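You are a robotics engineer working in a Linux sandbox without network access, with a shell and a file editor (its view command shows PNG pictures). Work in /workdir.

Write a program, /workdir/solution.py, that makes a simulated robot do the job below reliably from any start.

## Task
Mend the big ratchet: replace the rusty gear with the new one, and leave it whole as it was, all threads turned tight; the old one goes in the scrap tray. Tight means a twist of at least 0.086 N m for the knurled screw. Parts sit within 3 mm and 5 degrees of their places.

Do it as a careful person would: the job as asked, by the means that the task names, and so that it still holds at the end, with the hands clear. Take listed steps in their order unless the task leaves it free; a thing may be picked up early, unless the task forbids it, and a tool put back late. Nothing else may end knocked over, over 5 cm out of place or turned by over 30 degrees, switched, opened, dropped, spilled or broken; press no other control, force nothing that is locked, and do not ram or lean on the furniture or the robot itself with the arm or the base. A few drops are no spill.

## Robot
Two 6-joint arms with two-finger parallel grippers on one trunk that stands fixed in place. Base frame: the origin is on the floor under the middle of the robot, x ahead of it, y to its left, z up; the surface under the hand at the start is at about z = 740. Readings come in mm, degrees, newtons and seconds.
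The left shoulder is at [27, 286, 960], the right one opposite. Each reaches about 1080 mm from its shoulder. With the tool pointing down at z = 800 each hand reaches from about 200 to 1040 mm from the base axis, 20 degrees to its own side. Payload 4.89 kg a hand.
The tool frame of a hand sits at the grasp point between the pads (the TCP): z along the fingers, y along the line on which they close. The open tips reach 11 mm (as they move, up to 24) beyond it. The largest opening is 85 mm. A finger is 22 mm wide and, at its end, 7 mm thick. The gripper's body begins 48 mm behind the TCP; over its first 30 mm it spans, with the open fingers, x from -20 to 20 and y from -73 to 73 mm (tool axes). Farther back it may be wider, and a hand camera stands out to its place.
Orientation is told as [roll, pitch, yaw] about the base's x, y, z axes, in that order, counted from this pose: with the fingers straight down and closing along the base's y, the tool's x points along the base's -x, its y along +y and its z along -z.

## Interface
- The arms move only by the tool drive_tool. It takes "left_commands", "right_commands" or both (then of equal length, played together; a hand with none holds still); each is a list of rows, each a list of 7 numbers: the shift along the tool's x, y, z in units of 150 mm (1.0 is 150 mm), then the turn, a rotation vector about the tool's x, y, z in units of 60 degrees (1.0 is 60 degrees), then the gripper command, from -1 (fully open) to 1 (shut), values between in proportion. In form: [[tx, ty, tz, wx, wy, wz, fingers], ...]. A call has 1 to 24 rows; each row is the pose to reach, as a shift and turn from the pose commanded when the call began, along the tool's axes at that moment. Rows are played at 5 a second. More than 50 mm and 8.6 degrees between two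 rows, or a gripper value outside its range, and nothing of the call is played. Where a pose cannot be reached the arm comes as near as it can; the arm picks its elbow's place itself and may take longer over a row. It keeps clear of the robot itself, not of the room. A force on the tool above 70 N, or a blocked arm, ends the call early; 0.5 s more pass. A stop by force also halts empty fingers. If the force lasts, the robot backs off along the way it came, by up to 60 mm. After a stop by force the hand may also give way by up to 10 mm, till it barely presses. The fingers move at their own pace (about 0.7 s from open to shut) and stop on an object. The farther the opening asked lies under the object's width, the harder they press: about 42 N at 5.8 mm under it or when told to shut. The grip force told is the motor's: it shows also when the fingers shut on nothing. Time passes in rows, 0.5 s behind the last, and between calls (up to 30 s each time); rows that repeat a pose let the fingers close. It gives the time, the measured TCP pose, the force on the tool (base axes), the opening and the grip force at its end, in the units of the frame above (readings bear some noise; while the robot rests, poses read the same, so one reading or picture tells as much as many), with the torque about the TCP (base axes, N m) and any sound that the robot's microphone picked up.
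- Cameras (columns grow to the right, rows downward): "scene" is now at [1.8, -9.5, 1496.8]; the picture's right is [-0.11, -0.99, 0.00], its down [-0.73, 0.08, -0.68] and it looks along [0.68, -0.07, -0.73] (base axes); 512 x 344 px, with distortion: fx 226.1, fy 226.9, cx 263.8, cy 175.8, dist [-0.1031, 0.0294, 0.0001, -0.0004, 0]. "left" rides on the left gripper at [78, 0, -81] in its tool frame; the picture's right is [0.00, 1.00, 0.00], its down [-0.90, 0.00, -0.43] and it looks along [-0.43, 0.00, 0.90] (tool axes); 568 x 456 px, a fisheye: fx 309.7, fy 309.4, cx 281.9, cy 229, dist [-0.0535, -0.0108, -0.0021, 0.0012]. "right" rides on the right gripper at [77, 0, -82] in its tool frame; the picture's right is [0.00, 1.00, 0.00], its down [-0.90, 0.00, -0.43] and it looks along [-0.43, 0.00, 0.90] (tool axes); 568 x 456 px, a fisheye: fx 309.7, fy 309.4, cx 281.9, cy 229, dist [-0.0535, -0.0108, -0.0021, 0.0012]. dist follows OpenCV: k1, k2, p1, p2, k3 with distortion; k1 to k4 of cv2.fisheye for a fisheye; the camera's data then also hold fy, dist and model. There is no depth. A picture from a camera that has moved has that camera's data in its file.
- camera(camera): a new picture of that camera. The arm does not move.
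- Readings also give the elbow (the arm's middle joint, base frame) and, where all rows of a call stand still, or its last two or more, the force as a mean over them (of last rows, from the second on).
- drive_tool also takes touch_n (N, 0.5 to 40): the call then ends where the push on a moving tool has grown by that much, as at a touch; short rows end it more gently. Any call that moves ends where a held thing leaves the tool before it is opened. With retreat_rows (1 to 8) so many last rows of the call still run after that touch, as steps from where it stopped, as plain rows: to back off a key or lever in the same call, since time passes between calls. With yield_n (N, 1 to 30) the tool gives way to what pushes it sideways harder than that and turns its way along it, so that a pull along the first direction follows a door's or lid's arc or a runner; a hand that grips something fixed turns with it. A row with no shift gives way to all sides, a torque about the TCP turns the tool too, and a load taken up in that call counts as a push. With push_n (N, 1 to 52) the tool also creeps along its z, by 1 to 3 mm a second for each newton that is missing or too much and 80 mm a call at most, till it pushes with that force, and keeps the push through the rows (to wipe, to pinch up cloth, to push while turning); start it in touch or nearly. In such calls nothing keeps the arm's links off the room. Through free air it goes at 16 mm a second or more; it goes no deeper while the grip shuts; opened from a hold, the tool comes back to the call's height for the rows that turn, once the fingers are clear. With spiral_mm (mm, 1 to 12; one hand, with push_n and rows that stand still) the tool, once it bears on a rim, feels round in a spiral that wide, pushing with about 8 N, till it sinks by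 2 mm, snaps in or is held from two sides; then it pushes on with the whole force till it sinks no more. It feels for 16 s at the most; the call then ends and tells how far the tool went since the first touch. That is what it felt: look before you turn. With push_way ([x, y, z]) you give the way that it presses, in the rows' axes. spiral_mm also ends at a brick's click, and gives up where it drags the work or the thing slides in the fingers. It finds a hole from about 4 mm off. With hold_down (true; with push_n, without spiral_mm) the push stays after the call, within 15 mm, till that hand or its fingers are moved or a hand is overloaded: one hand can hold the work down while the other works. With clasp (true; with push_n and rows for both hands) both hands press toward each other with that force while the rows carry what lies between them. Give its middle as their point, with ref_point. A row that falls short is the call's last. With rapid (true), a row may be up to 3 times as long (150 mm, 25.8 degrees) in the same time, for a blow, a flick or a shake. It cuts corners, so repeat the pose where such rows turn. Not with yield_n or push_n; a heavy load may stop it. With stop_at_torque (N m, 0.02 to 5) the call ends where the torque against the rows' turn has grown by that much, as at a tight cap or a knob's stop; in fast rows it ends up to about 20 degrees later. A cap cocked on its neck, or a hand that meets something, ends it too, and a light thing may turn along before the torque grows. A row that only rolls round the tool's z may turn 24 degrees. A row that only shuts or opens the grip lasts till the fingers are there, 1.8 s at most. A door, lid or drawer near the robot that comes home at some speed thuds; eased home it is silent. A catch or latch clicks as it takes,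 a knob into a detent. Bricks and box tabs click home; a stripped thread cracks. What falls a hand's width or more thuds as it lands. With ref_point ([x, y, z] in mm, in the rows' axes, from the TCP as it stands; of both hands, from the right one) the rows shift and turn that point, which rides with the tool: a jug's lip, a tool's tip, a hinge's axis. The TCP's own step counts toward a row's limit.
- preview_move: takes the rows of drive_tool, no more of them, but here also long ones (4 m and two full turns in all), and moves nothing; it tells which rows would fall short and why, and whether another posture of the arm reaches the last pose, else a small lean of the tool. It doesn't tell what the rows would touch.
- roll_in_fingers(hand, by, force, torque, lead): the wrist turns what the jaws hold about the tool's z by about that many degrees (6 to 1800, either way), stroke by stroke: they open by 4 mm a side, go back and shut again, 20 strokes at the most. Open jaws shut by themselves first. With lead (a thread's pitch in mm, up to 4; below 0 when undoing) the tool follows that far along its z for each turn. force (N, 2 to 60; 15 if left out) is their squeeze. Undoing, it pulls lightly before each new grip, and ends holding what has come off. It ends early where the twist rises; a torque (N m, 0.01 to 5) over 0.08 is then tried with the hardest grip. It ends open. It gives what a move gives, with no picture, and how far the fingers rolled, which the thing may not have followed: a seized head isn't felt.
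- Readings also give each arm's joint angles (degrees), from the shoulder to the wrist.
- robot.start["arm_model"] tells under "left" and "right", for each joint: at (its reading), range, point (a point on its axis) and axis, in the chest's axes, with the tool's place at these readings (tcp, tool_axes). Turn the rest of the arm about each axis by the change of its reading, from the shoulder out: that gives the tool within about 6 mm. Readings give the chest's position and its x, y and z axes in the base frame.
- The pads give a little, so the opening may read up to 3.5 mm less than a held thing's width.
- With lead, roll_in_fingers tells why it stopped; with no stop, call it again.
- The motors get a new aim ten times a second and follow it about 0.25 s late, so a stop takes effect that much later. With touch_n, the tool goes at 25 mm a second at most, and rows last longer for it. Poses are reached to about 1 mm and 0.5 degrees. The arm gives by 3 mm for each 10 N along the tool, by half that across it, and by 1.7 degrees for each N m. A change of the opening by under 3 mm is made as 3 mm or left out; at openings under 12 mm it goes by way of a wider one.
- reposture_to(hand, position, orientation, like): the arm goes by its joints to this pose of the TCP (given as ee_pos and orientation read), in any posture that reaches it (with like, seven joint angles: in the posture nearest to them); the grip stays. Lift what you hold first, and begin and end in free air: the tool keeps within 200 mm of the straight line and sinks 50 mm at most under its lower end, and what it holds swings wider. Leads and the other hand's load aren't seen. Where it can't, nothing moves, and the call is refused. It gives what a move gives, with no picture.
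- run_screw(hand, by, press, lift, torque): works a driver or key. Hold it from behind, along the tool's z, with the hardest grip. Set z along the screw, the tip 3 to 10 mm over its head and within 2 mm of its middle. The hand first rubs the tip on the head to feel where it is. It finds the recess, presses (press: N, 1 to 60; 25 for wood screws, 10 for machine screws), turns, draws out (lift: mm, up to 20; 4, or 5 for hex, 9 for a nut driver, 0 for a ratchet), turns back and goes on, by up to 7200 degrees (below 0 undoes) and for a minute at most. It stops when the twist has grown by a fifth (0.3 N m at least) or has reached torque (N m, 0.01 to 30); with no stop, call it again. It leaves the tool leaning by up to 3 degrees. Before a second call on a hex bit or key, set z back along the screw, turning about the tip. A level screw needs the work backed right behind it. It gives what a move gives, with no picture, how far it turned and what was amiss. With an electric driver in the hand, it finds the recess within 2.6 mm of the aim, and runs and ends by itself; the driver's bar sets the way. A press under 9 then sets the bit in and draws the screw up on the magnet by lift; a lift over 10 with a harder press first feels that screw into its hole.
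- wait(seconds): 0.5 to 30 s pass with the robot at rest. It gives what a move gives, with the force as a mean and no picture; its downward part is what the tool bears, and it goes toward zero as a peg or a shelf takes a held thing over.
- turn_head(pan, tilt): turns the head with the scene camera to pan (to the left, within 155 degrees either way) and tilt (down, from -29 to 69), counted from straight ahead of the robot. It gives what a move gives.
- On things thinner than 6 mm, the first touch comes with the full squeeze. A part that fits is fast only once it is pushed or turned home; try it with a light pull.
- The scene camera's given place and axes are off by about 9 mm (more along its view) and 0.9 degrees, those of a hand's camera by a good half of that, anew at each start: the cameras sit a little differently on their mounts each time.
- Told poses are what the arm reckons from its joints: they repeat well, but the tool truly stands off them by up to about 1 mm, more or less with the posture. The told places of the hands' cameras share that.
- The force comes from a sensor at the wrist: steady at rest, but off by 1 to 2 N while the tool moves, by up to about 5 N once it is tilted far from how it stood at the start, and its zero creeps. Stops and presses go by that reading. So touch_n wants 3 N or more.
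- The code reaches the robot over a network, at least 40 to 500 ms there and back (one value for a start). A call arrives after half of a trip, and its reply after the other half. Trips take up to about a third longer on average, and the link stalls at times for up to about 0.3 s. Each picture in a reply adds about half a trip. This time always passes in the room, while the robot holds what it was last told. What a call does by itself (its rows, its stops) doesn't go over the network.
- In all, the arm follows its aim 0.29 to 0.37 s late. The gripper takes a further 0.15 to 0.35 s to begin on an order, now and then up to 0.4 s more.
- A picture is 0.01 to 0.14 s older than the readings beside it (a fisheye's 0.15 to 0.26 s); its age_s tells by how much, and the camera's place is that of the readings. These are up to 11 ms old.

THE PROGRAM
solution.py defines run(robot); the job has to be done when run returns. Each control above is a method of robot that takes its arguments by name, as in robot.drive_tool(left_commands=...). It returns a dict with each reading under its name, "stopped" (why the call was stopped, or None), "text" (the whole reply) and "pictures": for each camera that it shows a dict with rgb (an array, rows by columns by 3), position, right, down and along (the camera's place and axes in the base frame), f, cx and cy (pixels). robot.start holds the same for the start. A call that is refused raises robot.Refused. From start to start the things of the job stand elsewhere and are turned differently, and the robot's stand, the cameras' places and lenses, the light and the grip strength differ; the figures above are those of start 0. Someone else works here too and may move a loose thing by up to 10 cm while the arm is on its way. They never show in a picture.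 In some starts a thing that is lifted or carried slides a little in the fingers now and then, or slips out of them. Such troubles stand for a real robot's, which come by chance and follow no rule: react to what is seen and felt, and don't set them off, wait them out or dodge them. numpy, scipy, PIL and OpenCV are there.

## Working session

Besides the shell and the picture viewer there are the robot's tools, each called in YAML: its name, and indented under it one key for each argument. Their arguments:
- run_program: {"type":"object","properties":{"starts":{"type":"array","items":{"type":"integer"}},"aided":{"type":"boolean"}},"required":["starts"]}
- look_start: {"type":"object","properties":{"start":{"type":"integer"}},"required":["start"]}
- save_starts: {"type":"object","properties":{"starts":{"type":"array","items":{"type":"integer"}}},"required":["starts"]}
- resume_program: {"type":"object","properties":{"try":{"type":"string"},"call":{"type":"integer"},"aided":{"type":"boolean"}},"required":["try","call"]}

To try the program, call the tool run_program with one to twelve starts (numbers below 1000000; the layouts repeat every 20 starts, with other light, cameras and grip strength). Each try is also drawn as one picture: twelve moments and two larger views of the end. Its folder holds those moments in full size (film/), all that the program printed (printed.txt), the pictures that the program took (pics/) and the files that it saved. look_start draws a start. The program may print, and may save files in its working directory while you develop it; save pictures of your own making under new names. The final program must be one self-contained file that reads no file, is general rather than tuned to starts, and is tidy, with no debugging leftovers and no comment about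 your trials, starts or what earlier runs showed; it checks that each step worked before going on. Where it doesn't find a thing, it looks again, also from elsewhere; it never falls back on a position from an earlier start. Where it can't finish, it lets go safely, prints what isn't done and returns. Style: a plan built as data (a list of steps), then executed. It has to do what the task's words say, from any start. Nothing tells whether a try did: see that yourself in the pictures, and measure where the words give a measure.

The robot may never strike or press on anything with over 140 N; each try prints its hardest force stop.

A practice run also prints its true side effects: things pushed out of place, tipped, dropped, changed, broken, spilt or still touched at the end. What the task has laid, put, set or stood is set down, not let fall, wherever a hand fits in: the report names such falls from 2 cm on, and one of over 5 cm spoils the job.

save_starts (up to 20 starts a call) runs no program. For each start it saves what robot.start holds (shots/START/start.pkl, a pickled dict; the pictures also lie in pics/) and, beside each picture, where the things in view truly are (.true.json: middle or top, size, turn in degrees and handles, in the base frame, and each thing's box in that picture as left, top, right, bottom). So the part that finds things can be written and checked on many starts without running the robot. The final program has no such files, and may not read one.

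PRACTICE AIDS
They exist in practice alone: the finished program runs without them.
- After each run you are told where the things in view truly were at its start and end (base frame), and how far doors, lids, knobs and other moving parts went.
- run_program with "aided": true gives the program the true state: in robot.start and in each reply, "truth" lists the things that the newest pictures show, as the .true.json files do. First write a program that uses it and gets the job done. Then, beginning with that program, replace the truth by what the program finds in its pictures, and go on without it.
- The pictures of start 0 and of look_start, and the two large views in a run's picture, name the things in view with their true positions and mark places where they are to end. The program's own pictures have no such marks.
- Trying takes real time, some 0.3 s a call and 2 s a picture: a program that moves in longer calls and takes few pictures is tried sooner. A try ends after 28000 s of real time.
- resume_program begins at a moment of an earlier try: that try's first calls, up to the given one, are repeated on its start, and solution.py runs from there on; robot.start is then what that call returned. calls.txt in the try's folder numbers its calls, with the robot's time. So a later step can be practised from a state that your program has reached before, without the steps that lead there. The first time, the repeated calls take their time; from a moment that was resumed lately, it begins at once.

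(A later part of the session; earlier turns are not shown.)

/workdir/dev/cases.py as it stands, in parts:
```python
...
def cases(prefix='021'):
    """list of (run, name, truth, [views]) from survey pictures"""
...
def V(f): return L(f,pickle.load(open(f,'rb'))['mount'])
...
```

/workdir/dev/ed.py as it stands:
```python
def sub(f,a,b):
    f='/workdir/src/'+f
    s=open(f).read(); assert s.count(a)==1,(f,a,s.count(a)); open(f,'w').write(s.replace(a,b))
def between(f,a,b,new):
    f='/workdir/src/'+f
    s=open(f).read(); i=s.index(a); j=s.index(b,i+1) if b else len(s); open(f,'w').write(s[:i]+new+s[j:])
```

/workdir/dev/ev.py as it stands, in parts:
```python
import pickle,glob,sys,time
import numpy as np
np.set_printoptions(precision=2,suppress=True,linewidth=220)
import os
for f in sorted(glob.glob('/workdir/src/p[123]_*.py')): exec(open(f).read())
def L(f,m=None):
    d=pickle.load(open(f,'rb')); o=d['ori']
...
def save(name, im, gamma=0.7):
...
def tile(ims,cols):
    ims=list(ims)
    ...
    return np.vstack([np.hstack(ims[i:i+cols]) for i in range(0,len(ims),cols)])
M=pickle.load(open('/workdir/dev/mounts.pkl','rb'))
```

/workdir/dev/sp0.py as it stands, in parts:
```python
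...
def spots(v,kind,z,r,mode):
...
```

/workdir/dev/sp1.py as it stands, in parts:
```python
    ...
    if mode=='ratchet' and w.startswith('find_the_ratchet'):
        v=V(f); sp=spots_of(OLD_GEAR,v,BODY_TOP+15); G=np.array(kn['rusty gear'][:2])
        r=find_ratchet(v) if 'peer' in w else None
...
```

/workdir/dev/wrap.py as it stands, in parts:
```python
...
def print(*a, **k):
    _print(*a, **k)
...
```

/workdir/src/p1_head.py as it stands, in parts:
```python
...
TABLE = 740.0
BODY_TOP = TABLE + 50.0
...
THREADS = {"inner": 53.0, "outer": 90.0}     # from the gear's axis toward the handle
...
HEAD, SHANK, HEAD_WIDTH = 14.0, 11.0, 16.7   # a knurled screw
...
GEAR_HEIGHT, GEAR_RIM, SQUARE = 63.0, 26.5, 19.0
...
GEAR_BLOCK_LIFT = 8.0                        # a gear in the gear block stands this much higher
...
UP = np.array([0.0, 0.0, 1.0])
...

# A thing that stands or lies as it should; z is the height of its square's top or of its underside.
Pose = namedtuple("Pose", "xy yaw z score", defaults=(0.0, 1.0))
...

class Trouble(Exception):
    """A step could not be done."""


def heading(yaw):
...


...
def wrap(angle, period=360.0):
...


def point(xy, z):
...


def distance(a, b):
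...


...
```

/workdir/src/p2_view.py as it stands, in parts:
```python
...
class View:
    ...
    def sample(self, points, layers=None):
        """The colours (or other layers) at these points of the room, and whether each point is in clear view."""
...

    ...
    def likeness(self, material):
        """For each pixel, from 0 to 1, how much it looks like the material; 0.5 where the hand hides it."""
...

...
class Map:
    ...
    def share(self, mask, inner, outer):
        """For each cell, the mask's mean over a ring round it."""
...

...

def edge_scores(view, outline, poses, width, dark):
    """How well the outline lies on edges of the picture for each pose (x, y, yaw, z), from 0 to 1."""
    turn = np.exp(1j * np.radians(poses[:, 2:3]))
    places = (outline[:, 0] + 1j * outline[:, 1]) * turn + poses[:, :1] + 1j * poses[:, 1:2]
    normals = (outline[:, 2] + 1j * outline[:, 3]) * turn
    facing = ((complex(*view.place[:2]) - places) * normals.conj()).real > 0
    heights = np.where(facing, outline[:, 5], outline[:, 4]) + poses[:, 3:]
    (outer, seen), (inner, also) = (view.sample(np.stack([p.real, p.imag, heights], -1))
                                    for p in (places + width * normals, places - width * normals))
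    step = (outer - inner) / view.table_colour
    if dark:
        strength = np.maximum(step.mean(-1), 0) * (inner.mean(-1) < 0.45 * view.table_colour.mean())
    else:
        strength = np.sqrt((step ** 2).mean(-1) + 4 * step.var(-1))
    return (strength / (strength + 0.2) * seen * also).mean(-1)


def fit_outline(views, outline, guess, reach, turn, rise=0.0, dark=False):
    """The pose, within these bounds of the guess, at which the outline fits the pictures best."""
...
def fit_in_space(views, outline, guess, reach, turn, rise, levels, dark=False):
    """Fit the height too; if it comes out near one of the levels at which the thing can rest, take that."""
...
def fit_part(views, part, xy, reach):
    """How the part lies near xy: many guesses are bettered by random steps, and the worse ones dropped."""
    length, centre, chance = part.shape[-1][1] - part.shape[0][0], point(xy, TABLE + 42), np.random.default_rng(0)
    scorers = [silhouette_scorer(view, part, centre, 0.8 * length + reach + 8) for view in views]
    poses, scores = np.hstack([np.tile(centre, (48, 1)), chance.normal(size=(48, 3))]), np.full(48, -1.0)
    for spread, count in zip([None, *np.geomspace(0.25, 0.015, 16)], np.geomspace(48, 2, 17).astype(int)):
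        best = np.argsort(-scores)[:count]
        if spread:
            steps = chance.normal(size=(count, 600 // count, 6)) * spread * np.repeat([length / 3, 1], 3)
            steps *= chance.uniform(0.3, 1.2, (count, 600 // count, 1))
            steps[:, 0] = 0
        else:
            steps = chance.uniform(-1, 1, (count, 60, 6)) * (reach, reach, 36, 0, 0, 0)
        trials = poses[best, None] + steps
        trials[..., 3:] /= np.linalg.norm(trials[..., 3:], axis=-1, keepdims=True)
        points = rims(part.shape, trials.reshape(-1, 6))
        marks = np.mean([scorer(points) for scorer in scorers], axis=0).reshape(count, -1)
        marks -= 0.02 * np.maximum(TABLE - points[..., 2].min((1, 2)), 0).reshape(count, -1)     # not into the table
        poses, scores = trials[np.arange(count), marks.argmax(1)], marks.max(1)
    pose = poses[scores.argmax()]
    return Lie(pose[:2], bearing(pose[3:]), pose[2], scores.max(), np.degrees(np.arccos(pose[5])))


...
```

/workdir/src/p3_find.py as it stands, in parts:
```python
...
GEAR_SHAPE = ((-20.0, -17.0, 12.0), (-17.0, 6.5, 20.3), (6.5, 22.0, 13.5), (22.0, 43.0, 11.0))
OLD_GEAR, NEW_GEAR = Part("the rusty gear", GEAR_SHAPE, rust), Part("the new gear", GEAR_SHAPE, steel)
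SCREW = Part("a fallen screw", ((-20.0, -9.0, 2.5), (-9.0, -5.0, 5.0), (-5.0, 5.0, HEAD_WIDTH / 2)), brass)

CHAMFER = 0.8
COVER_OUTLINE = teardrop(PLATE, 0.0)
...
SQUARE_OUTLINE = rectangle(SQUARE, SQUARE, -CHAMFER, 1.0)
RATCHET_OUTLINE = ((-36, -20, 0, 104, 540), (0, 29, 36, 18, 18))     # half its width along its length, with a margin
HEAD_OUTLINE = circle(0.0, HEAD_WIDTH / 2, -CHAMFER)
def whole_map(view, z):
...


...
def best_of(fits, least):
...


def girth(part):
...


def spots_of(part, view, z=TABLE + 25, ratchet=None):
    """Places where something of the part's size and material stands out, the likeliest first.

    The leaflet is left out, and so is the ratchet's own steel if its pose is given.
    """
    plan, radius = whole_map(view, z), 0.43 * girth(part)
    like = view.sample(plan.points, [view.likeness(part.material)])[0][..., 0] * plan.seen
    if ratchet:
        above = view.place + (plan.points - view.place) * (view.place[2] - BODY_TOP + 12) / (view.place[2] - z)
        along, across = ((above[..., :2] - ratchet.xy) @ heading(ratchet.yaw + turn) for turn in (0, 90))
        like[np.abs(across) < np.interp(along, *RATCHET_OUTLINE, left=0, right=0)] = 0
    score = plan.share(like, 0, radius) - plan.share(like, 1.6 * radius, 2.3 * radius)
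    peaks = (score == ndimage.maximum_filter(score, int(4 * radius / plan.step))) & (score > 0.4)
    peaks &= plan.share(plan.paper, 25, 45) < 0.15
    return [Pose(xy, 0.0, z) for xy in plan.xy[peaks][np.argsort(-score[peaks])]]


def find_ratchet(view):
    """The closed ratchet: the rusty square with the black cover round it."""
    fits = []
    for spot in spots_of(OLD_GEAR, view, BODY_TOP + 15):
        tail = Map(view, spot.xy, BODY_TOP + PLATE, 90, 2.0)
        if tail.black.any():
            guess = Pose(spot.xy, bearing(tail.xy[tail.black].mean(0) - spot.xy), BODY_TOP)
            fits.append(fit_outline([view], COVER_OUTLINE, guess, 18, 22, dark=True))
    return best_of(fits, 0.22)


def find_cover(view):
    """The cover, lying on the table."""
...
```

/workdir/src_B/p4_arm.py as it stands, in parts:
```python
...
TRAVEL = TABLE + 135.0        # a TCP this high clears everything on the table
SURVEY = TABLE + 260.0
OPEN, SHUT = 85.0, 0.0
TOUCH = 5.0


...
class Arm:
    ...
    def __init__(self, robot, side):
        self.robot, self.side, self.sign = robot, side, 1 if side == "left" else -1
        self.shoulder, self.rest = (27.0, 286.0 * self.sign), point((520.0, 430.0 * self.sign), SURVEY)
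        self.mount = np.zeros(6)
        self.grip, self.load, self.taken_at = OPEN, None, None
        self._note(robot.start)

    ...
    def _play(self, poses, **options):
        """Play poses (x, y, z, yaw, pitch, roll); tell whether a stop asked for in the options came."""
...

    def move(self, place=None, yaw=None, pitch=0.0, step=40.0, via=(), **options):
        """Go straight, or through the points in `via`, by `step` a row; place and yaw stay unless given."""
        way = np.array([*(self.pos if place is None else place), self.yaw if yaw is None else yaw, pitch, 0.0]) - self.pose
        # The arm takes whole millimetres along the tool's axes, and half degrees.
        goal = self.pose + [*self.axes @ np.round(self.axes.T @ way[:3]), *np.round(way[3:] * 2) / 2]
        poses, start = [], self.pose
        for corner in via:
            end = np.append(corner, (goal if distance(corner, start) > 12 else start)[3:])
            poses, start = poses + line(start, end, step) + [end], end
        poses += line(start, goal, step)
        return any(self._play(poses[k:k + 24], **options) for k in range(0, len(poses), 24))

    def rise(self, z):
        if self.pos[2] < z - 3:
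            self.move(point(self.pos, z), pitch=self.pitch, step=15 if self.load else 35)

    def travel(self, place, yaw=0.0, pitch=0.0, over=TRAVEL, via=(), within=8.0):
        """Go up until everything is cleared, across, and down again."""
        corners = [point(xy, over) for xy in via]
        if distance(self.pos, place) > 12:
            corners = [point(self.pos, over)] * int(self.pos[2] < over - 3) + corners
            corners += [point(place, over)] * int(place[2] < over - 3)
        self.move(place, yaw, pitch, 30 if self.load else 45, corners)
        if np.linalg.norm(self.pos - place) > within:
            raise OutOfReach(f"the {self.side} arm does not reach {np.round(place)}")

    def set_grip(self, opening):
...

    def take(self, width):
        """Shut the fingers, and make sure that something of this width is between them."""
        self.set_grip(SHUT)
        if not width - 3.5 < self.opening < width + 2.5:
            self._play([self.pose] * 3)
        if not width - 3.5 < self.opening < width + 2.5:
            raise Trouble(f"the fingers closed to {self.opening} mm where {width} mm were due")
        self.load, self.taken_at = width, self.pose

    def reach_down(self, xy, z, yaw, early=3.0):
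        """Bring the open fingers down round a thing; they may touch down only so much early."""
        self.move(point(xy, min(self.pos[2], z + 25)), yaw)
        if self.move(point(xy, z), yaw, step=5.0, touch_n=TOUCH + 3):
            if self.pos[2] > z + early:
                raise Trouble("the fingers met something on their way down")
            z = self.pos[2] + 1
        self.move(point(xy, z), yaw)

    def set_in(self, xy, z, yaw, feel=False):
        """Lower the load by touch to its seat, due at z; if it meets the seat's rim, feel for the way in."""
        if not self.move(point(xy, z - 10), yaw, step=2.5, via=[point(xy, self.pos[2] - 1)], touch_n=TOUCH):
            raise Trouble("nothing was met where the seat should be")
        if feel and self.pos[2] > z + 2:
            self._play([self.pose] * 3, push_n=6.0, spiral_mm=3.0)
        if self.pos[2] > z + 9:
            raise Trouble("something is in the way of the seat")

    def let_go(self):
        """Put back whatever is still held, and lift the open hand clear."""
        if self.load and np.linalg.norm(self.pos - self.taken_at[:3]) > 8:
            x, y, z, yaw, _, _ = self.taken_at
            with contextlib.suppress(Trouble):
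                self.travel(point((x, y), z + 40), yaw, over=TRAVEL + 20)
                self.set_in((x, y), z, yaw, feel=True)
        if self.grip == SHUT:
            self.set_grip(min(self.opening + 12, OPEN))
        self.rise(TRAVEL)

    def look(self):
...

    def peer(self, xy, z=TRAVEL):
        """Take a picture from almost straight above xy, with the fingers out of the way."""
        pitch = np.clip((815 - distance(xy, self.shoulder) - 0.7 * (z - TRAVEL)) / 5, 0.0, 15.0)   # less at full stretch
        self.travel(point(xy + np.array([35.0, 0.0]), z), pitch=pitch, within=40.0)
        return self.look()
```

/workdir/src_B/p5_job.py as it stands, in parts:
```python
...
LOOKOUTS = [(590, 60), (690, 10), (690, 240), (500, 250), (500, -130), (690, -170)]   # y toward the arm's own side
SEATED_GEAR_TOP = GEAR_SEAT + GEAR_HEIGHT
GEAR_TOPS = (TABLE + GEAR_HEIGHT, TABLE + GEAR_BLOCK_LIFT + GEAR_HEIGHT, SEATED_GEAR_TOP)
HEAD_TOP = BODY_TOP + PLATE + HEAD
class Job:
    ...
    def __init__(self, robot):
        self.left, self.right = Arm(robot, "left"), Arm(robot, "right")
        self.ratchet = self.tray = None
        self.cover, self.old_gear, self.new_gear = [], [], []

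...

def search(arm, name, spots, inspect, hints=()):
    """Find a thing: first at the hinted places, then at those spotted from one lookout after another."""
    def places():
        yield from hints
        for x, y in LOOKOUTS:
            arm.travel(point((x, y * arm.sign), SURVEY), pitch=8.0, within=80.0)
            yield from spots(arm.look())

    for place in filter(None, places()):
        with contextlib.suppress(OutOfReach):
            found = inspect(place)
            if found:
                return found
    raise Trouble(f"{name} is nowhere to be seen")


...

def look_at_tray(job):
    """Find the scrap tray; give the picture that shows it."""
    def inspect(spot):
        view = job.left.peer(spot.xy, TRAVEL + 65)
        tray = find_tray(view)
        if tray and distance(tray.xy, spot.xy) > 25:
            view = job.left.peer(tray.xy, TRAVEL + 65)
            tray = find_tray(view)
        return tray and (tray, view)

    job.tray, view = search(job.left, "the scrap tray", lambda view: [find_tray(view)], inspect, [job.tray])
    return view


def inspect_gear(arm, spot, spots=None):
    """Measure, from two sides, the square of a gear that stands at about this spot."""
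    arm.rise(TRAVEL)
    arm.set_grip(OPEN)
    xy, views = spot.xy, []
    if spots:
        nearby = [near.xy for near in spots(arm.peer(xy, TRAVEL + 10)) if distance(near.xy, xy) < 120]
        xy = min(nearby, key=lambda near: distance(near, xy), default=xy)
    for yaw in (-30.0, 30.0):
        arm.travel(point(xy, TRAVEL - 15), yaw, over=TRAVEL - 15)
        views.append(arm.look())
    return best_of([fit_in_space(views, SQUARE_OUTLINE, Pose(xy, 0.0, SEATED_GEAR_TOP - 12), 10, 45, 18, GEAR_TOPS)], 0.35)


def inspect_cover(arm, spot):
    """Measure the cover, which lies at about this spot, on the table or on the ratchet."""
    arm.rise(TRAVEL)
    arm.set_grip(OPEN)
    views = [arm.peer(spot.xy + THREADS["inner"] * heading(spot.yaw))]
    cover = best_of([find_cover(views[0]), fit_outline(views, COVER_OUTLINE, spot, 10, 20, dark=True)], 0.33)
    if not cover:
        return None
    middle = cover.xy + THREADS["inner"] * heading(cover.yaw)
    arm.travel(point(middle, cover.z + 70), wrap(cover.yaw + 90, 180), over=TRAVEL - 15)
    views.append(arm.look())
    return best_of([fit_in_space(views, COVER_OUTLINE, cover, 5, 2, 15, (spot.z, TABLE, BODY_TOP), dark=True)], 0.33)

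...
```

```bash
cd /workdir && cat > /tmp/e1.py <<'E'
import sys; sys.path.insert(0,'/workdir/dev')
from ed import *
between('p1_head.py','# A thing that stands or lies as it should','\n\nclass Trouble','''# Where a thing is: z is the height of a gear's square's top, of a screw's top, or of a flat thing's underside.
Pose = namedtuple("Pose", "xy yaw z score tilt", defaults=(0.0, 1.0, 0.0))
# How a fallen part lies: its thickest place, the bearing toward its top end, and its lean from upright.
Lie = namedtuple("Lie", Pose._fields)
# A round part: its cylinders (from, to, radius) counted from its thickest place, its material, its greatest lean.
Part = namedtuple("Part", "name shape material steepest")
''')
sub('p2_view.py','''        marks -= 0.02 * np.maximum(TABLE - points[..., 2].min((1, 2)), 0).reshape(count, -1)     # not into the table
''','''        marks -= 0.02 * np.maximum(TABLE - points[..., 2].min((1, 2)), 0).reshape(count, -1)     # not into the table
        marks -= trials[..., 5] < np.cos(np.radians(part.steepest))
''')
sub('p2_view.py','''def edge_scores(''','''def sloped(outline, tilt):
    """The outline with its x axis dipping by this angle."""
    cos, sin = heading(tilt)
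    x, heights = outline[:, :1], outline[:, 4:]
    return np.hstack([x * cos + heights[:, :1] * sin, outline[:, 1:4], heights * cos - x * sin])


def edge_scores(''')
sub('p3_find.py','''OLD_GEAR, NEW_GEAR = Part("the rusty gear", GEAR_SHAPE, rust), Part("the new gear", GEAR_SHAPE, steel)
SCREW = Part("a fallen screw", ((-20.0, -9.0, 2.5), (-9.0, -5.0, 5.0), (-5.0, 5.0, HEAD_WIDTH / 2)), brass)
''','''OLD_GEAR, NEW_GEAR = Part("the rusty gear", GEAR_SHAPE, rust, 125), Part("the new gear", GEAR_SHAPE, steel, 125)
SCREW = Part("a fallen screw", ((-20.0, -9.0, 2.5), (-9.0, -5.0, 5.0), (-5.0, 5.0, HEAD_WIDTH / 2)), brass, 180)
''')
between('p3_find.py','def spots_of','    score = plan.share(like','''def spots_of(part, view, ratchet=None, z=TABLE + 25):
    """Places where something of the part's size and material stands out, the likeliest first.

    Once the ratchet is known, its own steel is left out, and so is the leaflet behind it.
    """
    plan, radius = whole_map(view, z), 0.43 * girth(part)
    like = view.sample(plan.points, [view.likeness(part.material)])[0][..., 0] * plan.seen
    if ratchet:
        above = view.place + (plan.points - view.place) * (view.place[2] - BODY_TOP + 12) / (view.place[2] - z)
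        along, across = ((above[..., :2] - ratchet.xy) @ heading(ratchet.yaw + turn) for turn in (0, 90))
        own = np.abs(across) < np.interp(along, *RATCHET_OUTLINE, left=0, right=0)
        like[(own & (part.material is steel)) | (plan.xy[..., 0] > ratchet.xy[0] + 85)] = 0
''')
sub('p3_find.py','spots_of(OLD_GEAR, view, BODY_TOP + 15)','spots_of(OLD_GEAR, view, z=BODY_TOP + 15)')
E
python3 /tmp/e1.py; cd dev; sed -i 's/spots_of(OLD_GEAR,v,BODY_TOP+15)/spots_of(OLD_GEAR,v,z=BODY_TOP+15)/' sp1.py; python3 sp1.py new | awk '{ if (NF!=5 || $5 !~ /^\*/) print; else n++ } END {print n, "clean"}'
```

```text
art40/v154.pkl _survey False 0 *0 (30,43)
art41/v152.pkl _survey False 0 (-73,-55) (-65,38)
art42/v160.pkl _survey False 0 *2 (-72,-53) (-62,42)
art44/v159.pkl _survey False 0 *2 (-61,-70)
art46/v159.pkl _survey False 0 
art47/v155.pkl _survey False 0 *1 (-201,43) (74,103) (-185,-46) (42,-326)
art48/v157.pkl _survey False 0 *2 (-136,124) (-132,24)
art52/v156.pkl _survey False 0 *2 (67,66) (63,-277) (-32,168) (-124,-41) (-112,54)
art54/v161.pkl _survey False 0 *16 (-110,46)
art58/v154.pkl _survey False 0 *15 (-64,18) (-60,-71)
art40/v155.pkl _survey False 0 *3 (43,-75)
art40/v218.pkl _survey False 0 *1 (37,-80)
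art40/v231.pkl fit_new_ False 0 *1 (44,-75)
art40/v234.pkl fit_new_ True 0 *2 (-106,116)
art40/v253.pkl _survey False 104 *13 (41,-75)
art41/v162.pkl _survey False 0 (41,-74)
art41/v226.pkl _survey False 0 (42,-72)
art41/v239.pkl fit_new_ False 0 *15 (42,-69)
art41/v242.pkl fit_new_ False 0 *9 (-120,-276) (35,-324)
art41/v245.pkl fit_new_ True 0 *5 (-37,-311)
art41/v264.pkl _survey False 0 *6 (43,-77)
art42/v148.pkl _survey False 0 *1 (-82,-265) (37,-111) (39,-57)
art42/v217.pkl _survey False 0 *5 (-87,-264) (36,-112)
art42/v230.pkl fit_new_ False 0 *1 (53,-46) (37,-130) (-84,-270)
art42/v253.pkl _survey False 89 *13 (-82,-267) (37,-109) (39,-57) (43,-323)
art44/v153.pkl _survey False 0 *2 (40,-83)
art44/v216.pkl _survey False 0 *0 (44,-82)
art44/v229.pkl fit_new_ False 0 *2 (39,-75)
art44/v232.pkl fit_new_ True 0 *2 (-28,-257)
art44/v252.pkl _survey False 70 (60,-9) (40,-81)
art46/v147.pkl _survey False 0 (46,-56)
art46/v211.pkl _survey False 0 (45,-56)
art47/v145.pkl _survey False 0 *2 (68,-36) (76,99) (42,-328)
art47/v204.pkl _survey False 0 *4 (74,113)
art47/v239.pkl _survey False 108 *5 (63,-57) (75,98) (43,-329)
art48/v153.pkl _survey False 0 *1 (43,-79) (-86,206)
art48/v219.pkl _survey False 0 *2 (40,-79)
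art48/v232.pkl fit_new_ False 0 *1 (48,-65) (-81,184) (28,38)
art48/v235.pkl fit_new_ True 0 *3 (-80,181)
art48/v255.pkl _survey False 0 *2 (43,-78)
art52/v145.pkl _survey False 0 *2 (68,69) (66,-280) (-31,169)
art52/v209.pkl _survey False 0 *2 (68,66) (-49,192)
art52/v222.pkl fit_new_ False 0 *3 (68,45) (-35,169) (66,-12)
art52/v254.pkl _survey False 0 *3 (67,67) (65,-272) (65,-24) (-30,165)
art54/v228.pkl fit_new_ False 0 *13 (42,-57) (14,44)
art54/v249.pkl _survey False 0 *13 (43,-98)
art55/v159.pkl _survey False 0 *6 (38,-83)
art55/v222.pkl _survey False 0 *8 (73,12) (35,-83)
art55/v235.pkl fit_new_ False 0 *3 (-448,-186)
art55/v257.pkl _survey False 27 *3 (38,-83)
art57/v146.pkl _survey False 0 *0 (57,-45)
art57/v177.pkl fit_new_ False 0 *1 (-441,-140) (-443,195)
art57/v180.pkl fit_new_ True 0 *4 (-124,-193)
art57/v200.pkl _survey False 108 *11 (57,-42)
art58/v153.pkl _survey False 0 *13 (43,-59)
art58/v216.pkl _survey False 0 *17 (44,-60)
art58/v229.pkl fit_new_ False 0 *19 (37,-133)
art58/v232.pkl fit_new_ True 0 *11 (-32,-99)
art58/v252.pkl _survey False 0 *11 (43,-61) (37,-109)
art60/v200.pkl fit_new_ False 0 *2 (47,-81) (-90,-229)
art60/v203.pkl fit_new_ True 0 *4 (-106,120)
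art61/v196.pkl fit_new_ False 0 (41,-73)
art61/v199.pkl fit_new_ False 0 *22 (-120,-276)
art62/v206.pkl fit_new_ False 0 *2 (42,-71) (30,32)
art63/v197.pkl fit_new_ False 0 *0 (46,-71)
art63/v200.pkl fit_new_ True 0 *1 (-117,-292)
art64/v201.pkl fit_new_ False 0 *3 (41,-81)
art64/v204.pkl fit_new_ True 0 *4 (-28,-253)
art66/v209.pkl fit_new_ False 0 *13 (41,-56)
art66/v212.pkl fit_new_ True 0 *4 (-15,48)
art68/v203.pkl fit_new_ False 0 *1 (-78,174) (41,-69)
art68/v206.pkl fit_new_ True 0 *4 (-78,176)
art69/v201.pkl fit_new_ False 0 *0 (47,-70) (45,-144)
art60/v202.pkl fit_new_ False 0 *1 (43,-91) (-90,-229)
art60/v205.pkl fit_new_ True 0 *4 (-105,118)
art61/v208.pkl fit_new_ False 0 *7 (-119,-278)
art61/v211.pkl fit_new_ True 0 *6 (-36,-312)
art63/v202.pkl fit_new_ False 0 *2 (44,-96)
art63/v205.pkl fit_new_ True 0 *2 (-117,-292)
art70/v202.pkl fit_new_ True 0 *8 (-35,-95) (-35,-173)
art71/v214.pkl fit_new_ False 0 *2 (47,-92)
art71/v217.pkl fit_new_ True 0 *4 (-433,-232)
art72/v208.pkl fit_new_ False 0 *3 (68,59) (-33,169)
art72/v211.pkl fit_new_ True 0 *4 *3
art73/v207.pkl fit_new_ False 0 *2 (46,-93)
31 clean
```

```bash
cd /workdir && cat > /tmp/e2.py <<'E'
import sys; sys.path.insert(0,'/workdir/dev')
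from ed import *
sub('p3_find.py','ratchet.xy[0] + 85','ratchet.xy[0] + 80')
sub('p3_find.py','(0, 29, 36, 18, 18))','(0, 32, 42, 26, 20))')

# ---- arm
sub('p4_arm.py','''OPEN, SHUT = 85.0, 0.0
''','''OPEN, SHUT = 85.0, 0.0
PLUMB = (0.0, 0.0)            # a lean is the hand's pitch and roll
''')
sub('p4_arm.py','''        self.grip, self.load, self.taken_at = OPEN, None, None
''','''        self.grip, self.lean, self.load, self.taken_at = OPEN, PLUMB, None, None
''')
between('p4_arm.py','    def move(self','        # The arm takes whole','''    def move(self, place=None, yaw=None, lean=None, step=40.0, via=(), **options):
        """Go straight, or through the points in `via`, by `step` a row; place, yaw and lean stay unless given."""
        self.lean = lean or self.lean
        way = np.array([*(self.pos if place is None else place), self.yaw if yaw is None else yaw, *self.lean]) - self.pose
''')
sub('p4_arm.py','self.move(point(self.pos, z), pitch=self.pitch, step','self.move(point(self.pos, z), step')
sub('p4_arm.py','def travel(self, place, yaw=0.0, pitch=0.0, over','def travel(self, place, yaw=0.0, lean=PLUMB, over')
sub('p4_arm.py','self.move(place, yaw, pitch, 30 if','self.move(place, yaw, lean, 30 if')
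between('p4_arm.py','    def take(self','    def reach_down','''    def take(self, width, widest=None):
        """Shut the fingers, and make sure that something of this width is between them."""
        fits = lambda: width - 3.5 < self.opening < (widest or width) + 2.5
        self.set_grip(SHUT)
        if not fits():
            self._play([self.pose] * 3)
        if not fits():
            raise Trouble(f"the fingers closed to {self.opening} mm where {width} mm were due")
        self.load, self.taken_at = width, self.pose

    def lift(self):
        """Raise the load a little, unless something holds it down."""
        if self.move(self.pos + 10 * UP, step=3.4, touch_n=TOUCH + 7):
            raise Trouble("something holds it down")

''')
sub('p4_arm.py','push_n=6.0, spiral_mm=3.0)','push_n=6.0, push_way=[*map(float, -self.axes[2])], spiral_mm=feel)')
sub('p4_arm.py','''def set_in(self, xy, z, yaw, feel=False):
        """Lower the load by touch to its seat, due at z; if it meets the seat's rim, feel for the way in."""''','''def set_in(self, xy, z, yaw, feel=0.0):
        """Lower the load by touch to its seat, due at z; if it meets the seat's rim, feel this far for the way in."""''')
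sub('p4_arm.py','''            x, y, z, yaw, _, _ = self.taken_at
            with contextlib.suppress(Trouble):
                self.travel(point((x, y), z + 40), yaw, over=TRAVEL + 20)
                self.set_in((x, y), z, yaw, feel=True)''','''            x, y, z, yaw, *lean = self.taken_at
            with contextlib.suppress(Trouble):
                self.travel(point((x, y), z + 40), yaw, lean, over=TRAVEL + 20)
                self.set_in((x, y), z, yaw, feel=3.0)''')
sub('p4_arm.py','z), pitch=pitch, within=40.0)','z), lean=(pitch, 0.0), within=40.0)')

# ---- job
sub('p5_job.py','''        self.ratchet = self.tray = None
''','''        self.ratchet = self.tray = self.block = None
''')
between('p5_job.py','def search(','def look_at_tray','''def survey(arm, xy):
    arm.travel(point(xy, SURVEY), lean=(8.0, 0.0), within=80.0)
    return arm.look()


def search(arm, name, spots, inspect, hints=(), skip=()):
    """Find a thing: first at the hinted places, then at those spotted from one lookout after another."""
    def places():
        yield from hints
        for x, y in LOOKOUTS:
            yield from spots(survey(arm, (x, y * arm.sign)))

    done = list(skip)
    for place in filter(None, places()):
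        if all(distance(place.xy, xy) > 10 for xy in done):
            with contextlib.suppress(OutOfReach):
                found = inspect(place)
                if found:
                    return found
            done.append(place.xy)
    raise Trouble(f"{name} is nowhere to be seen")


def look_at(arm, name, find, height, hint):
    """Find a thing and look at it from straight above; give its pose and the picture that shows it."""
    def inspect(spot):
        view = arm.peer(spot.xy, height)
        thing = find(view)
        if thing and distance(thing.xy, spot.xy) > 25:
            view = arm.peer(thing.xy, height)
            thing = find(view)
        return thing and (thing, view)

    return search(arm, name, lambda view: [find(view)], inspect, [hint])


def look_at_block(job):
    job.block, view = look_at(job.right, "the screw block", find_block, TRAVEL, job.block)
    return view


''')
between('p5_job.py','def look_at_tray',None,'''def look_at_tray(job):
    job.tray, view = look_at(job.left, "the scrap tray", find_tray, TRAVEL + 65, job.tray)
    return view


def inspect_part(job, arm, part, spot):
    """Measure a part near this spot from three sides: the Pose of a gear that stands well, else its Lie."""
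    arm.rise(TRAVEL)
    arm.set_grip(OPEN)
    views = [arm.peer(spot.xy, TRAVEL + 10)]
    nearby = [near.xy for near in spots_of(part, views[0], job.ratchet) if distance(near.xy, spot.xy) < 30]
    if part is SCREW and not nearby:
        return None
    xy = min(nearby, key=lambda near: distance(near, spot.xy), default=spot.xy)
    for yaw in (-50.0, 50.0):
        arm.travel(point(xy, TRAVEL - 15), yaw, over=TRAVEL - 15)
        views.append(arm.look())
    if part is not SCREW:
        levels = [SEATED_GEAR_TOP] if distance(xy, job.ratchet.xy) < 20 else GEAR_TOPS
        square = fit_in_space(views[1:], SQUARE_OUTLINE, Pose(xy, 0.0, SEATED_GEAR_TOP - 12), 10, 45, 18, levels)
        if square.score > 0.38 and square.z in levels:
            return square
    return best_of([fit_part(views, part, xy, 0.5 * girth(part) + 2)], 0.9)


def look_for(job, arm, part, hints=(), skip=()):
    return search(arm, part.name, lambda view: spots_of(part, view, job.ratchet),
                  lambda spot: inspect_part(job, arm, part, spot), hints, skip)


def inspect_cover(arm, spot):
    """Measure the cover, which lies at about this spot, flat or propped on the gear."""
    arm.rise(TRAVEL)
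    arm.set_grip(OPEN)
    views = [arm.peer(spot.xy + THREADS["inner"] * heading(spot.yaw))]
    cover = best_of([find_cover(views[0]), fit_outline(views, COVER_OUTLINE, spot, 10, 20, dark=True)], 0.33)
    if not cover:
        return None
    middle = cover.xy + THREADS["inner"] * heading(cover.yaw)
    arm.travel(point(middle, cover.z + 70), wrap(cover.yaw + 90, 180), over=TRAVEL - 15)
    views.append(arm.look())
    return best_of([fit_in_space(views, COVER_OUTLINE, cover, 5, 2, 15, (spot.z, TABLE, BODY_TOP), dark=True)], 0.33)
''')
sub('p5_job.py','GEAR_TOPS = (TABLE + GEAR_HEIGHT, TABLE + GEAR_BLOCK_LIFT + GEAR_HEIGHT, SEATED_GEAR_TOP)','GEAR_TOPS = (TABLE + GEAR_HEIGHT, TABLE + GEAR_BLOCK_LIFT + GEAR_HEIGHT)')
E
python3 /tmp/e2.py; grep -h -B1 -A14 "DROP of width 38" runs/021_*/log.txt | grep -v "^--" | cut -c1-100 | head -5; grep -h "fit .* n13[0-9]\|fit .* n1[0-9][0-9]" runs/023_start72/log.txt | head -40
```

```text
142 267.9 take_off_cover>lay_cover r 9 p[729.8, -56.2, 860.9] o[0.1, 0.1, 0.3] F[-0.6, 0.7, 0.5] T-0
!!! DROP of width 38.6 at [729.8 -56.2 860.9]
!!! it slipped out of the fingers
144 272.4 _survey>rise r 1 p[729.6, -56.3, 875.0] o[0.2, 0.0, 0.3] F[-0.3, 0.7, 0.0] T0.01 op0.0/32.
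145 274.3 _survey>set_grip r 1 p[729.7, -56.8, 874.9] o[0.2, 0.0, 0.3] F[-1.0, 0.4, -0.1] T0.0 op85.
      fit find_ratchet n151: 727.73 10.82 yaw -88.88 z 790.0 score 0.31
      fit find_block n124: 613.50 -245.77 yaw -90.63 z 760.0 score 0.58
      fit find_block n124: 749.25 -164.20 yaw -181.18 z 760.0 score 0.33
      fit find_block n124: 614.22 -239.43 yaw -90.24 z 760.0 score 0.58
      fit find_block n124: 614.53 -238.99 yaw -90.24 z 760.0 score 0.57
      fit find_block n124: 613.42 -240.86 yaw -90.31 z 760.0 score 0.58
      fit find_block n124: 615.55 -237.67 yaw -90.31 z 760.0 score 0.54
      fit find_block n124: 736.11 -143.86 yaw -180.16 z 760.0 score 0.30
      fit find_block n124: 752.17 -273.93 yaw -179.84 z 760.0 score 0.38
      fit find_block n124: 616.17 -239.87 yaw -90.31 z 760.0 score 0.56
      fit find_block n124: 614.99 -238.53 yaw -90.16 z 760.0 score 0.48
      fit find_cover n151: 727.40 28.37 yaw 268.93 z 740.0 score 0.25
      fit inspect_cover n151: 730.73 9.75 yaw -90.05 z 790.0 score 0.59
      fit fit_in_space n151: 730.91 9.75 yaw -90.29 z 789.9 score 0.54
      fit fit_in_space n151: 730.91 9.53 yaw -90.33 z 790.0 score 0.54
      fit find_cover n151: 727.02 28.23 yaw 268.76 z 740.0 score 0.25
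      fit inspect_cover n151: 730.80 9.62 yaw -90.47 z 790.0 score 0.57
      fit fit_in_space n151: 730.93 9.55 yaw -90.64 z 789.6 score 0.53
      fit fit_in_space n151: 730.78 9.33 yaw -90.52 z 790.0 score 0.53
      fit find_cover n151: 726.74 -65.19 yaw 268.52 z 740.0 score 0.24
      fit inspect_cover n151: 730.75 -85.69 yaw -90.06 z 791.5 score 0.56
      fit fit_in_space n151: 730.50 -85.88 yaw -89.54 z 792.2 score 0.49
      fit fit_in_space n151: 730.65 -85.66 yaw -89.54 z 791.5 score 0.48
      fit find_cover n151: 726.22 -66.20 yaw 269.00 z 740.0 score 0.24
      fit inspect_cover n151: 730.50 -85.82 yaw -90.06 z 791.5 score 0.56
      fit fit_in_space n151: 730.32 -86.07 yaw -89.47 z 792.7 score 0.47
      fit fit_in_space n151: 730.62 -85.77 yaw -89.60 z 791.5 score 0.46
      fit inspect_cover n151: 731.49 -81.21 yaw -89.60 z 791.5 score 0.54
      fit fit_in_space n151: 731.24 -81.58 yaw -89.05 z 792.3 score 0.47
      fit fit_in_space n151: 731.47 -81.36 yaw -88.92 z 791.5 score 0.46
      fit find_cover n151: 727.74 27.64 yaw 269.07 z 740.0 score 0.25
      fit inspect_cover n151: 731.30 9.12 yaw -90.33 z 790.0 score 0.57
      fit fit_in_space n151: 731.30 9.05 yaw -90.30 z 789.8 score 0.53
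      fit fit_in_space n151: 731.30 9.13 yaw -90.34 z 790.0 score 0.53
```

```bash
cd /workdir/dev && cat > cv1.py <<'E'
from cases import *
cs=[c for c in cases('021')+cases('020') if 'cover' in c[1] and c[2][2]>780]
ims=[]
for run,n,t,fs,kn in cs:
    vs=[V(f) for f in fs[1:]]
    G=np.array(kn['rusty gear'][:2]); 
    t0=time.time()
    fits=[fit_outline(vs[:1],COVER_OUTLINE,Pose(G+a*heading(-90),-90.,BODY_TOP),10,20,dark=True) for a in range(0,121,20)]
    b=best_of(fits,0); t1=time.time()
    print(run,np.array(t[:2])-G,t[2:],'|',' '.join('%.2f'%f.score for f in fits),b.xy-G,'%.1fs'%(t1-t0))
    for s in (0,7,14,21):
        t0=time.time()
        f=fit_outline(vs[:2],sloped(COVER_OUTLINE,s),b._replace(z=b.z+s),10,3,15,dark=True)
        print('     ',s,f.xy-G,'%.1f z%.1f %.2f %.1fs'%(f.yaw,f.z,f.score,time.time()-t0))
    if t[4]>3 : ims+= [v.rgb[::-1,::-1] for v in vs[:2]]
save('m.png',tile(ims,2))
E
python3 cv1.py
```

```text
021_start40 [   0. -105.] (799.0, -90.0, 2) | 0.15 0.13 0.14 0.38 0.38 0.14 0.11 [ -0.31 -69.19] 0.8s
      0 [ -0.5  -68.88] -89.2 z791.3 0.38 0.7s
      7 [ -1.   -70.19] -87.5 z793.3 0.28 0.7s
      14 [ -0.12 -68.5 ] -91.0 z788.9 0.24 0.7s
      21 [ -0.62 -69.06] -90.1 z790.7 0.22 0.7s
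021_start41 [   0. -104.] (799.0, -90.0, 2) | 0.15 0.12 0.16 0.38 0.38 0.16 0.09 [  0.62 -68.5 ] 0.7s
      0 [  0.44 -68.44] -89.8 z791.5 0.36 0.6s
      7 [  0.62 -68.06] -90.3 z790.2 0.28 0.6s
      14 [  0.62 -68.38] -90.6 z790.0 0.24 0.6s
      21 [  0.38 -68.44] -90.2 z790.6 0.21 0.6s
021_start42 [ -1. -84.] (797.0, -89.0, 0) | 0.19 0.21 0.35 0.35 0.15 0.11 0.07 [ -1.31 -45.81] 0.8s
      0 [ -1.12 -45.88] -88.8 z789.6 0.37 0.6s
      7 [ -1.88 -46.88] -85.6 z791.7 0.32 0.6s
      14 [ -1.25 -46.75] -89.6 z789.9 0.25 0.6s
      21 [ -1.5  -46.94] -90.2 z790.2 0.22 0.6s
021_start44 [   0. -105.] (799.0, -90.0, 2) | 0.15 0.14 0.19 0.39 0.39 0.14 0.08 [  0.06 -68.69] 0.8s
      0 [ -0.12 -68.75] -90.4 z791.1 0.39 0.6s
      7 [ -0.5  -69.12] -85.4 z791.3 0.30 0.6s
      14 [  0.06 -68.5 ] -91.9 z789.1 0.24 0.6s
      21 [  0.06 -68.56] -92.4 z790.4 0.22 0.6s
021_start46 [  1. -85.] (797.0, -90.0, 0) | 0.18 0.18 0.36 0.36 0.16 0.12 0.08 [  0.81 -47.56] 0.8s
      0 [  1.   -47.06] -89.9 z789.2 0.35 0.7s
      7 [  0.31 -48.06] -85.7 z790.6 0.29 0.7s
      14 [  0.88 -47.94] -89.8 z789.2 0.24 0.6s
      21 [  1.06 -42.25] -91.7 z790.2 0.20 0.6s
021_start47 [  0. -78.] (801.0, -89.0, 8) | 0.23 0.23 0.24 0.23 0.15 0.11 0.10 [  0.12 -35.12] 0.7s
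      0 [  0.62 -37.81] -90.3 z796.7 0.32 0.6s
      7 [  0.38 -39.06] -89.4 z798.0 0.38 0.6s
      14 [ -0.38 -40.19] -85.9 z800.2 0.30 0.6s
      21 [  0.31 -39.19] -90.5 z797.5 0.25 0.6s
021_start48 [   0. -105.] (799.0, -90.0, 2) | 0.16 0.14 0.13 0.43 0.43 0.16 0.08 [ -0.19 -68.06] 0.8s
      0 [ -0.44 -67.94] -89.1 z791.9 0.43 0.7s
      7 [ -0.69 -69.06] -87.5 z793.0 0.30 0.7s
      14 [ -0.62 -68.81] -85.4 z791.8 0.25 0.7s
      21 [ -0.69 -68.69] -83.5 z793.0 0.21 0.7s
021_start52 [   3. -101.] (799.0, -91.0, 2) | 0.15 0.16 0.17 0.41 0.34 0.12 0.11 [  3.38 -64.31] 0.7s
      0 [  2.88 -64.38] -89.6 z791.9 0.39 0.6s
      7 [  2.62 -66.31] -88.4 z795.9 0.25 0.6s
      14 [  2.75 -64.88] -85.5 z791.9 0.24 0.6s
      21 [  2.94 -63.62] -89.4 z790.5 0.21 0.6s
021_start54 [   0. -105.] (799.0, -90.0, 2) | 0.14 0.11 0.12 0.38 0.38 0.11 0.09 [  0.69 -67.69] 0.8s
      0 [  0.31 -68.25] -89.3 z791.8 0.37 0.7s
      7 [ -0.19 -68.5 ] -84.2 z792.0 0.27 0.7s
      14 [  0.75 -66.44] -91.0 z787.1 0.24 0.7s
      21 [  0.25 -68.69] -89.5 z792.7 0.20 0.7s
021_start55 [   0. -105.] (799.0, -90.0, 2) | 0.13 0.14 0.15 0.39 0.39 0.13 0.11 [  0.31 -69.75] 0.8s
      0 [  0.   -69.44] -88.4 z790.8 0.38 0.6s
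      7 [ -0.62 -69.56] -84.0 z791.8 0.30 0.6s
      14 [ -0.5 -70. ] -83.4 z791.5 0.25 0.6s
      21 [ -0.12 -70.88] -86.2 z790.6 0.19 0.6s
021_start57 [  0. -69.] (813.0, -90.0, 19) | 0.19 0.24 0.18 0.18 0.10 0.10 0.09 [ 11.31 -22.19] 0.7s
      0 [  0.81 -21.81] -93.4 z802.7 0.20 0.6s
      7 [  1.88 -30.  ] -99.5 z813.8 0.24 0.6s
      14 [  1.06 -30.56] -93.4 z814.9 0.34 0.6s
      21 [  0.5  -31.81] -90.9 z817.0 0.31 0.6s
021_start58 [  0. -81.] (797.0, -89.0, 0) | 0.19 0.18 0.35 0.33 0.13 0.11 0.10 [ -1.   -45.12] 0.8s
      0 [ -0.94 -44.75] -88.8 z789.2 0.37 0.6s
      7 [ -1.75 -45.69] -84.3 z790.8 0.30 0.6s
      14 [ -0.88 -44.44] -89.4 z787.4 0.23 0.6s
      21 [ -1.25 -45.88] -89.2 z790.6 0.21 0.6s
```

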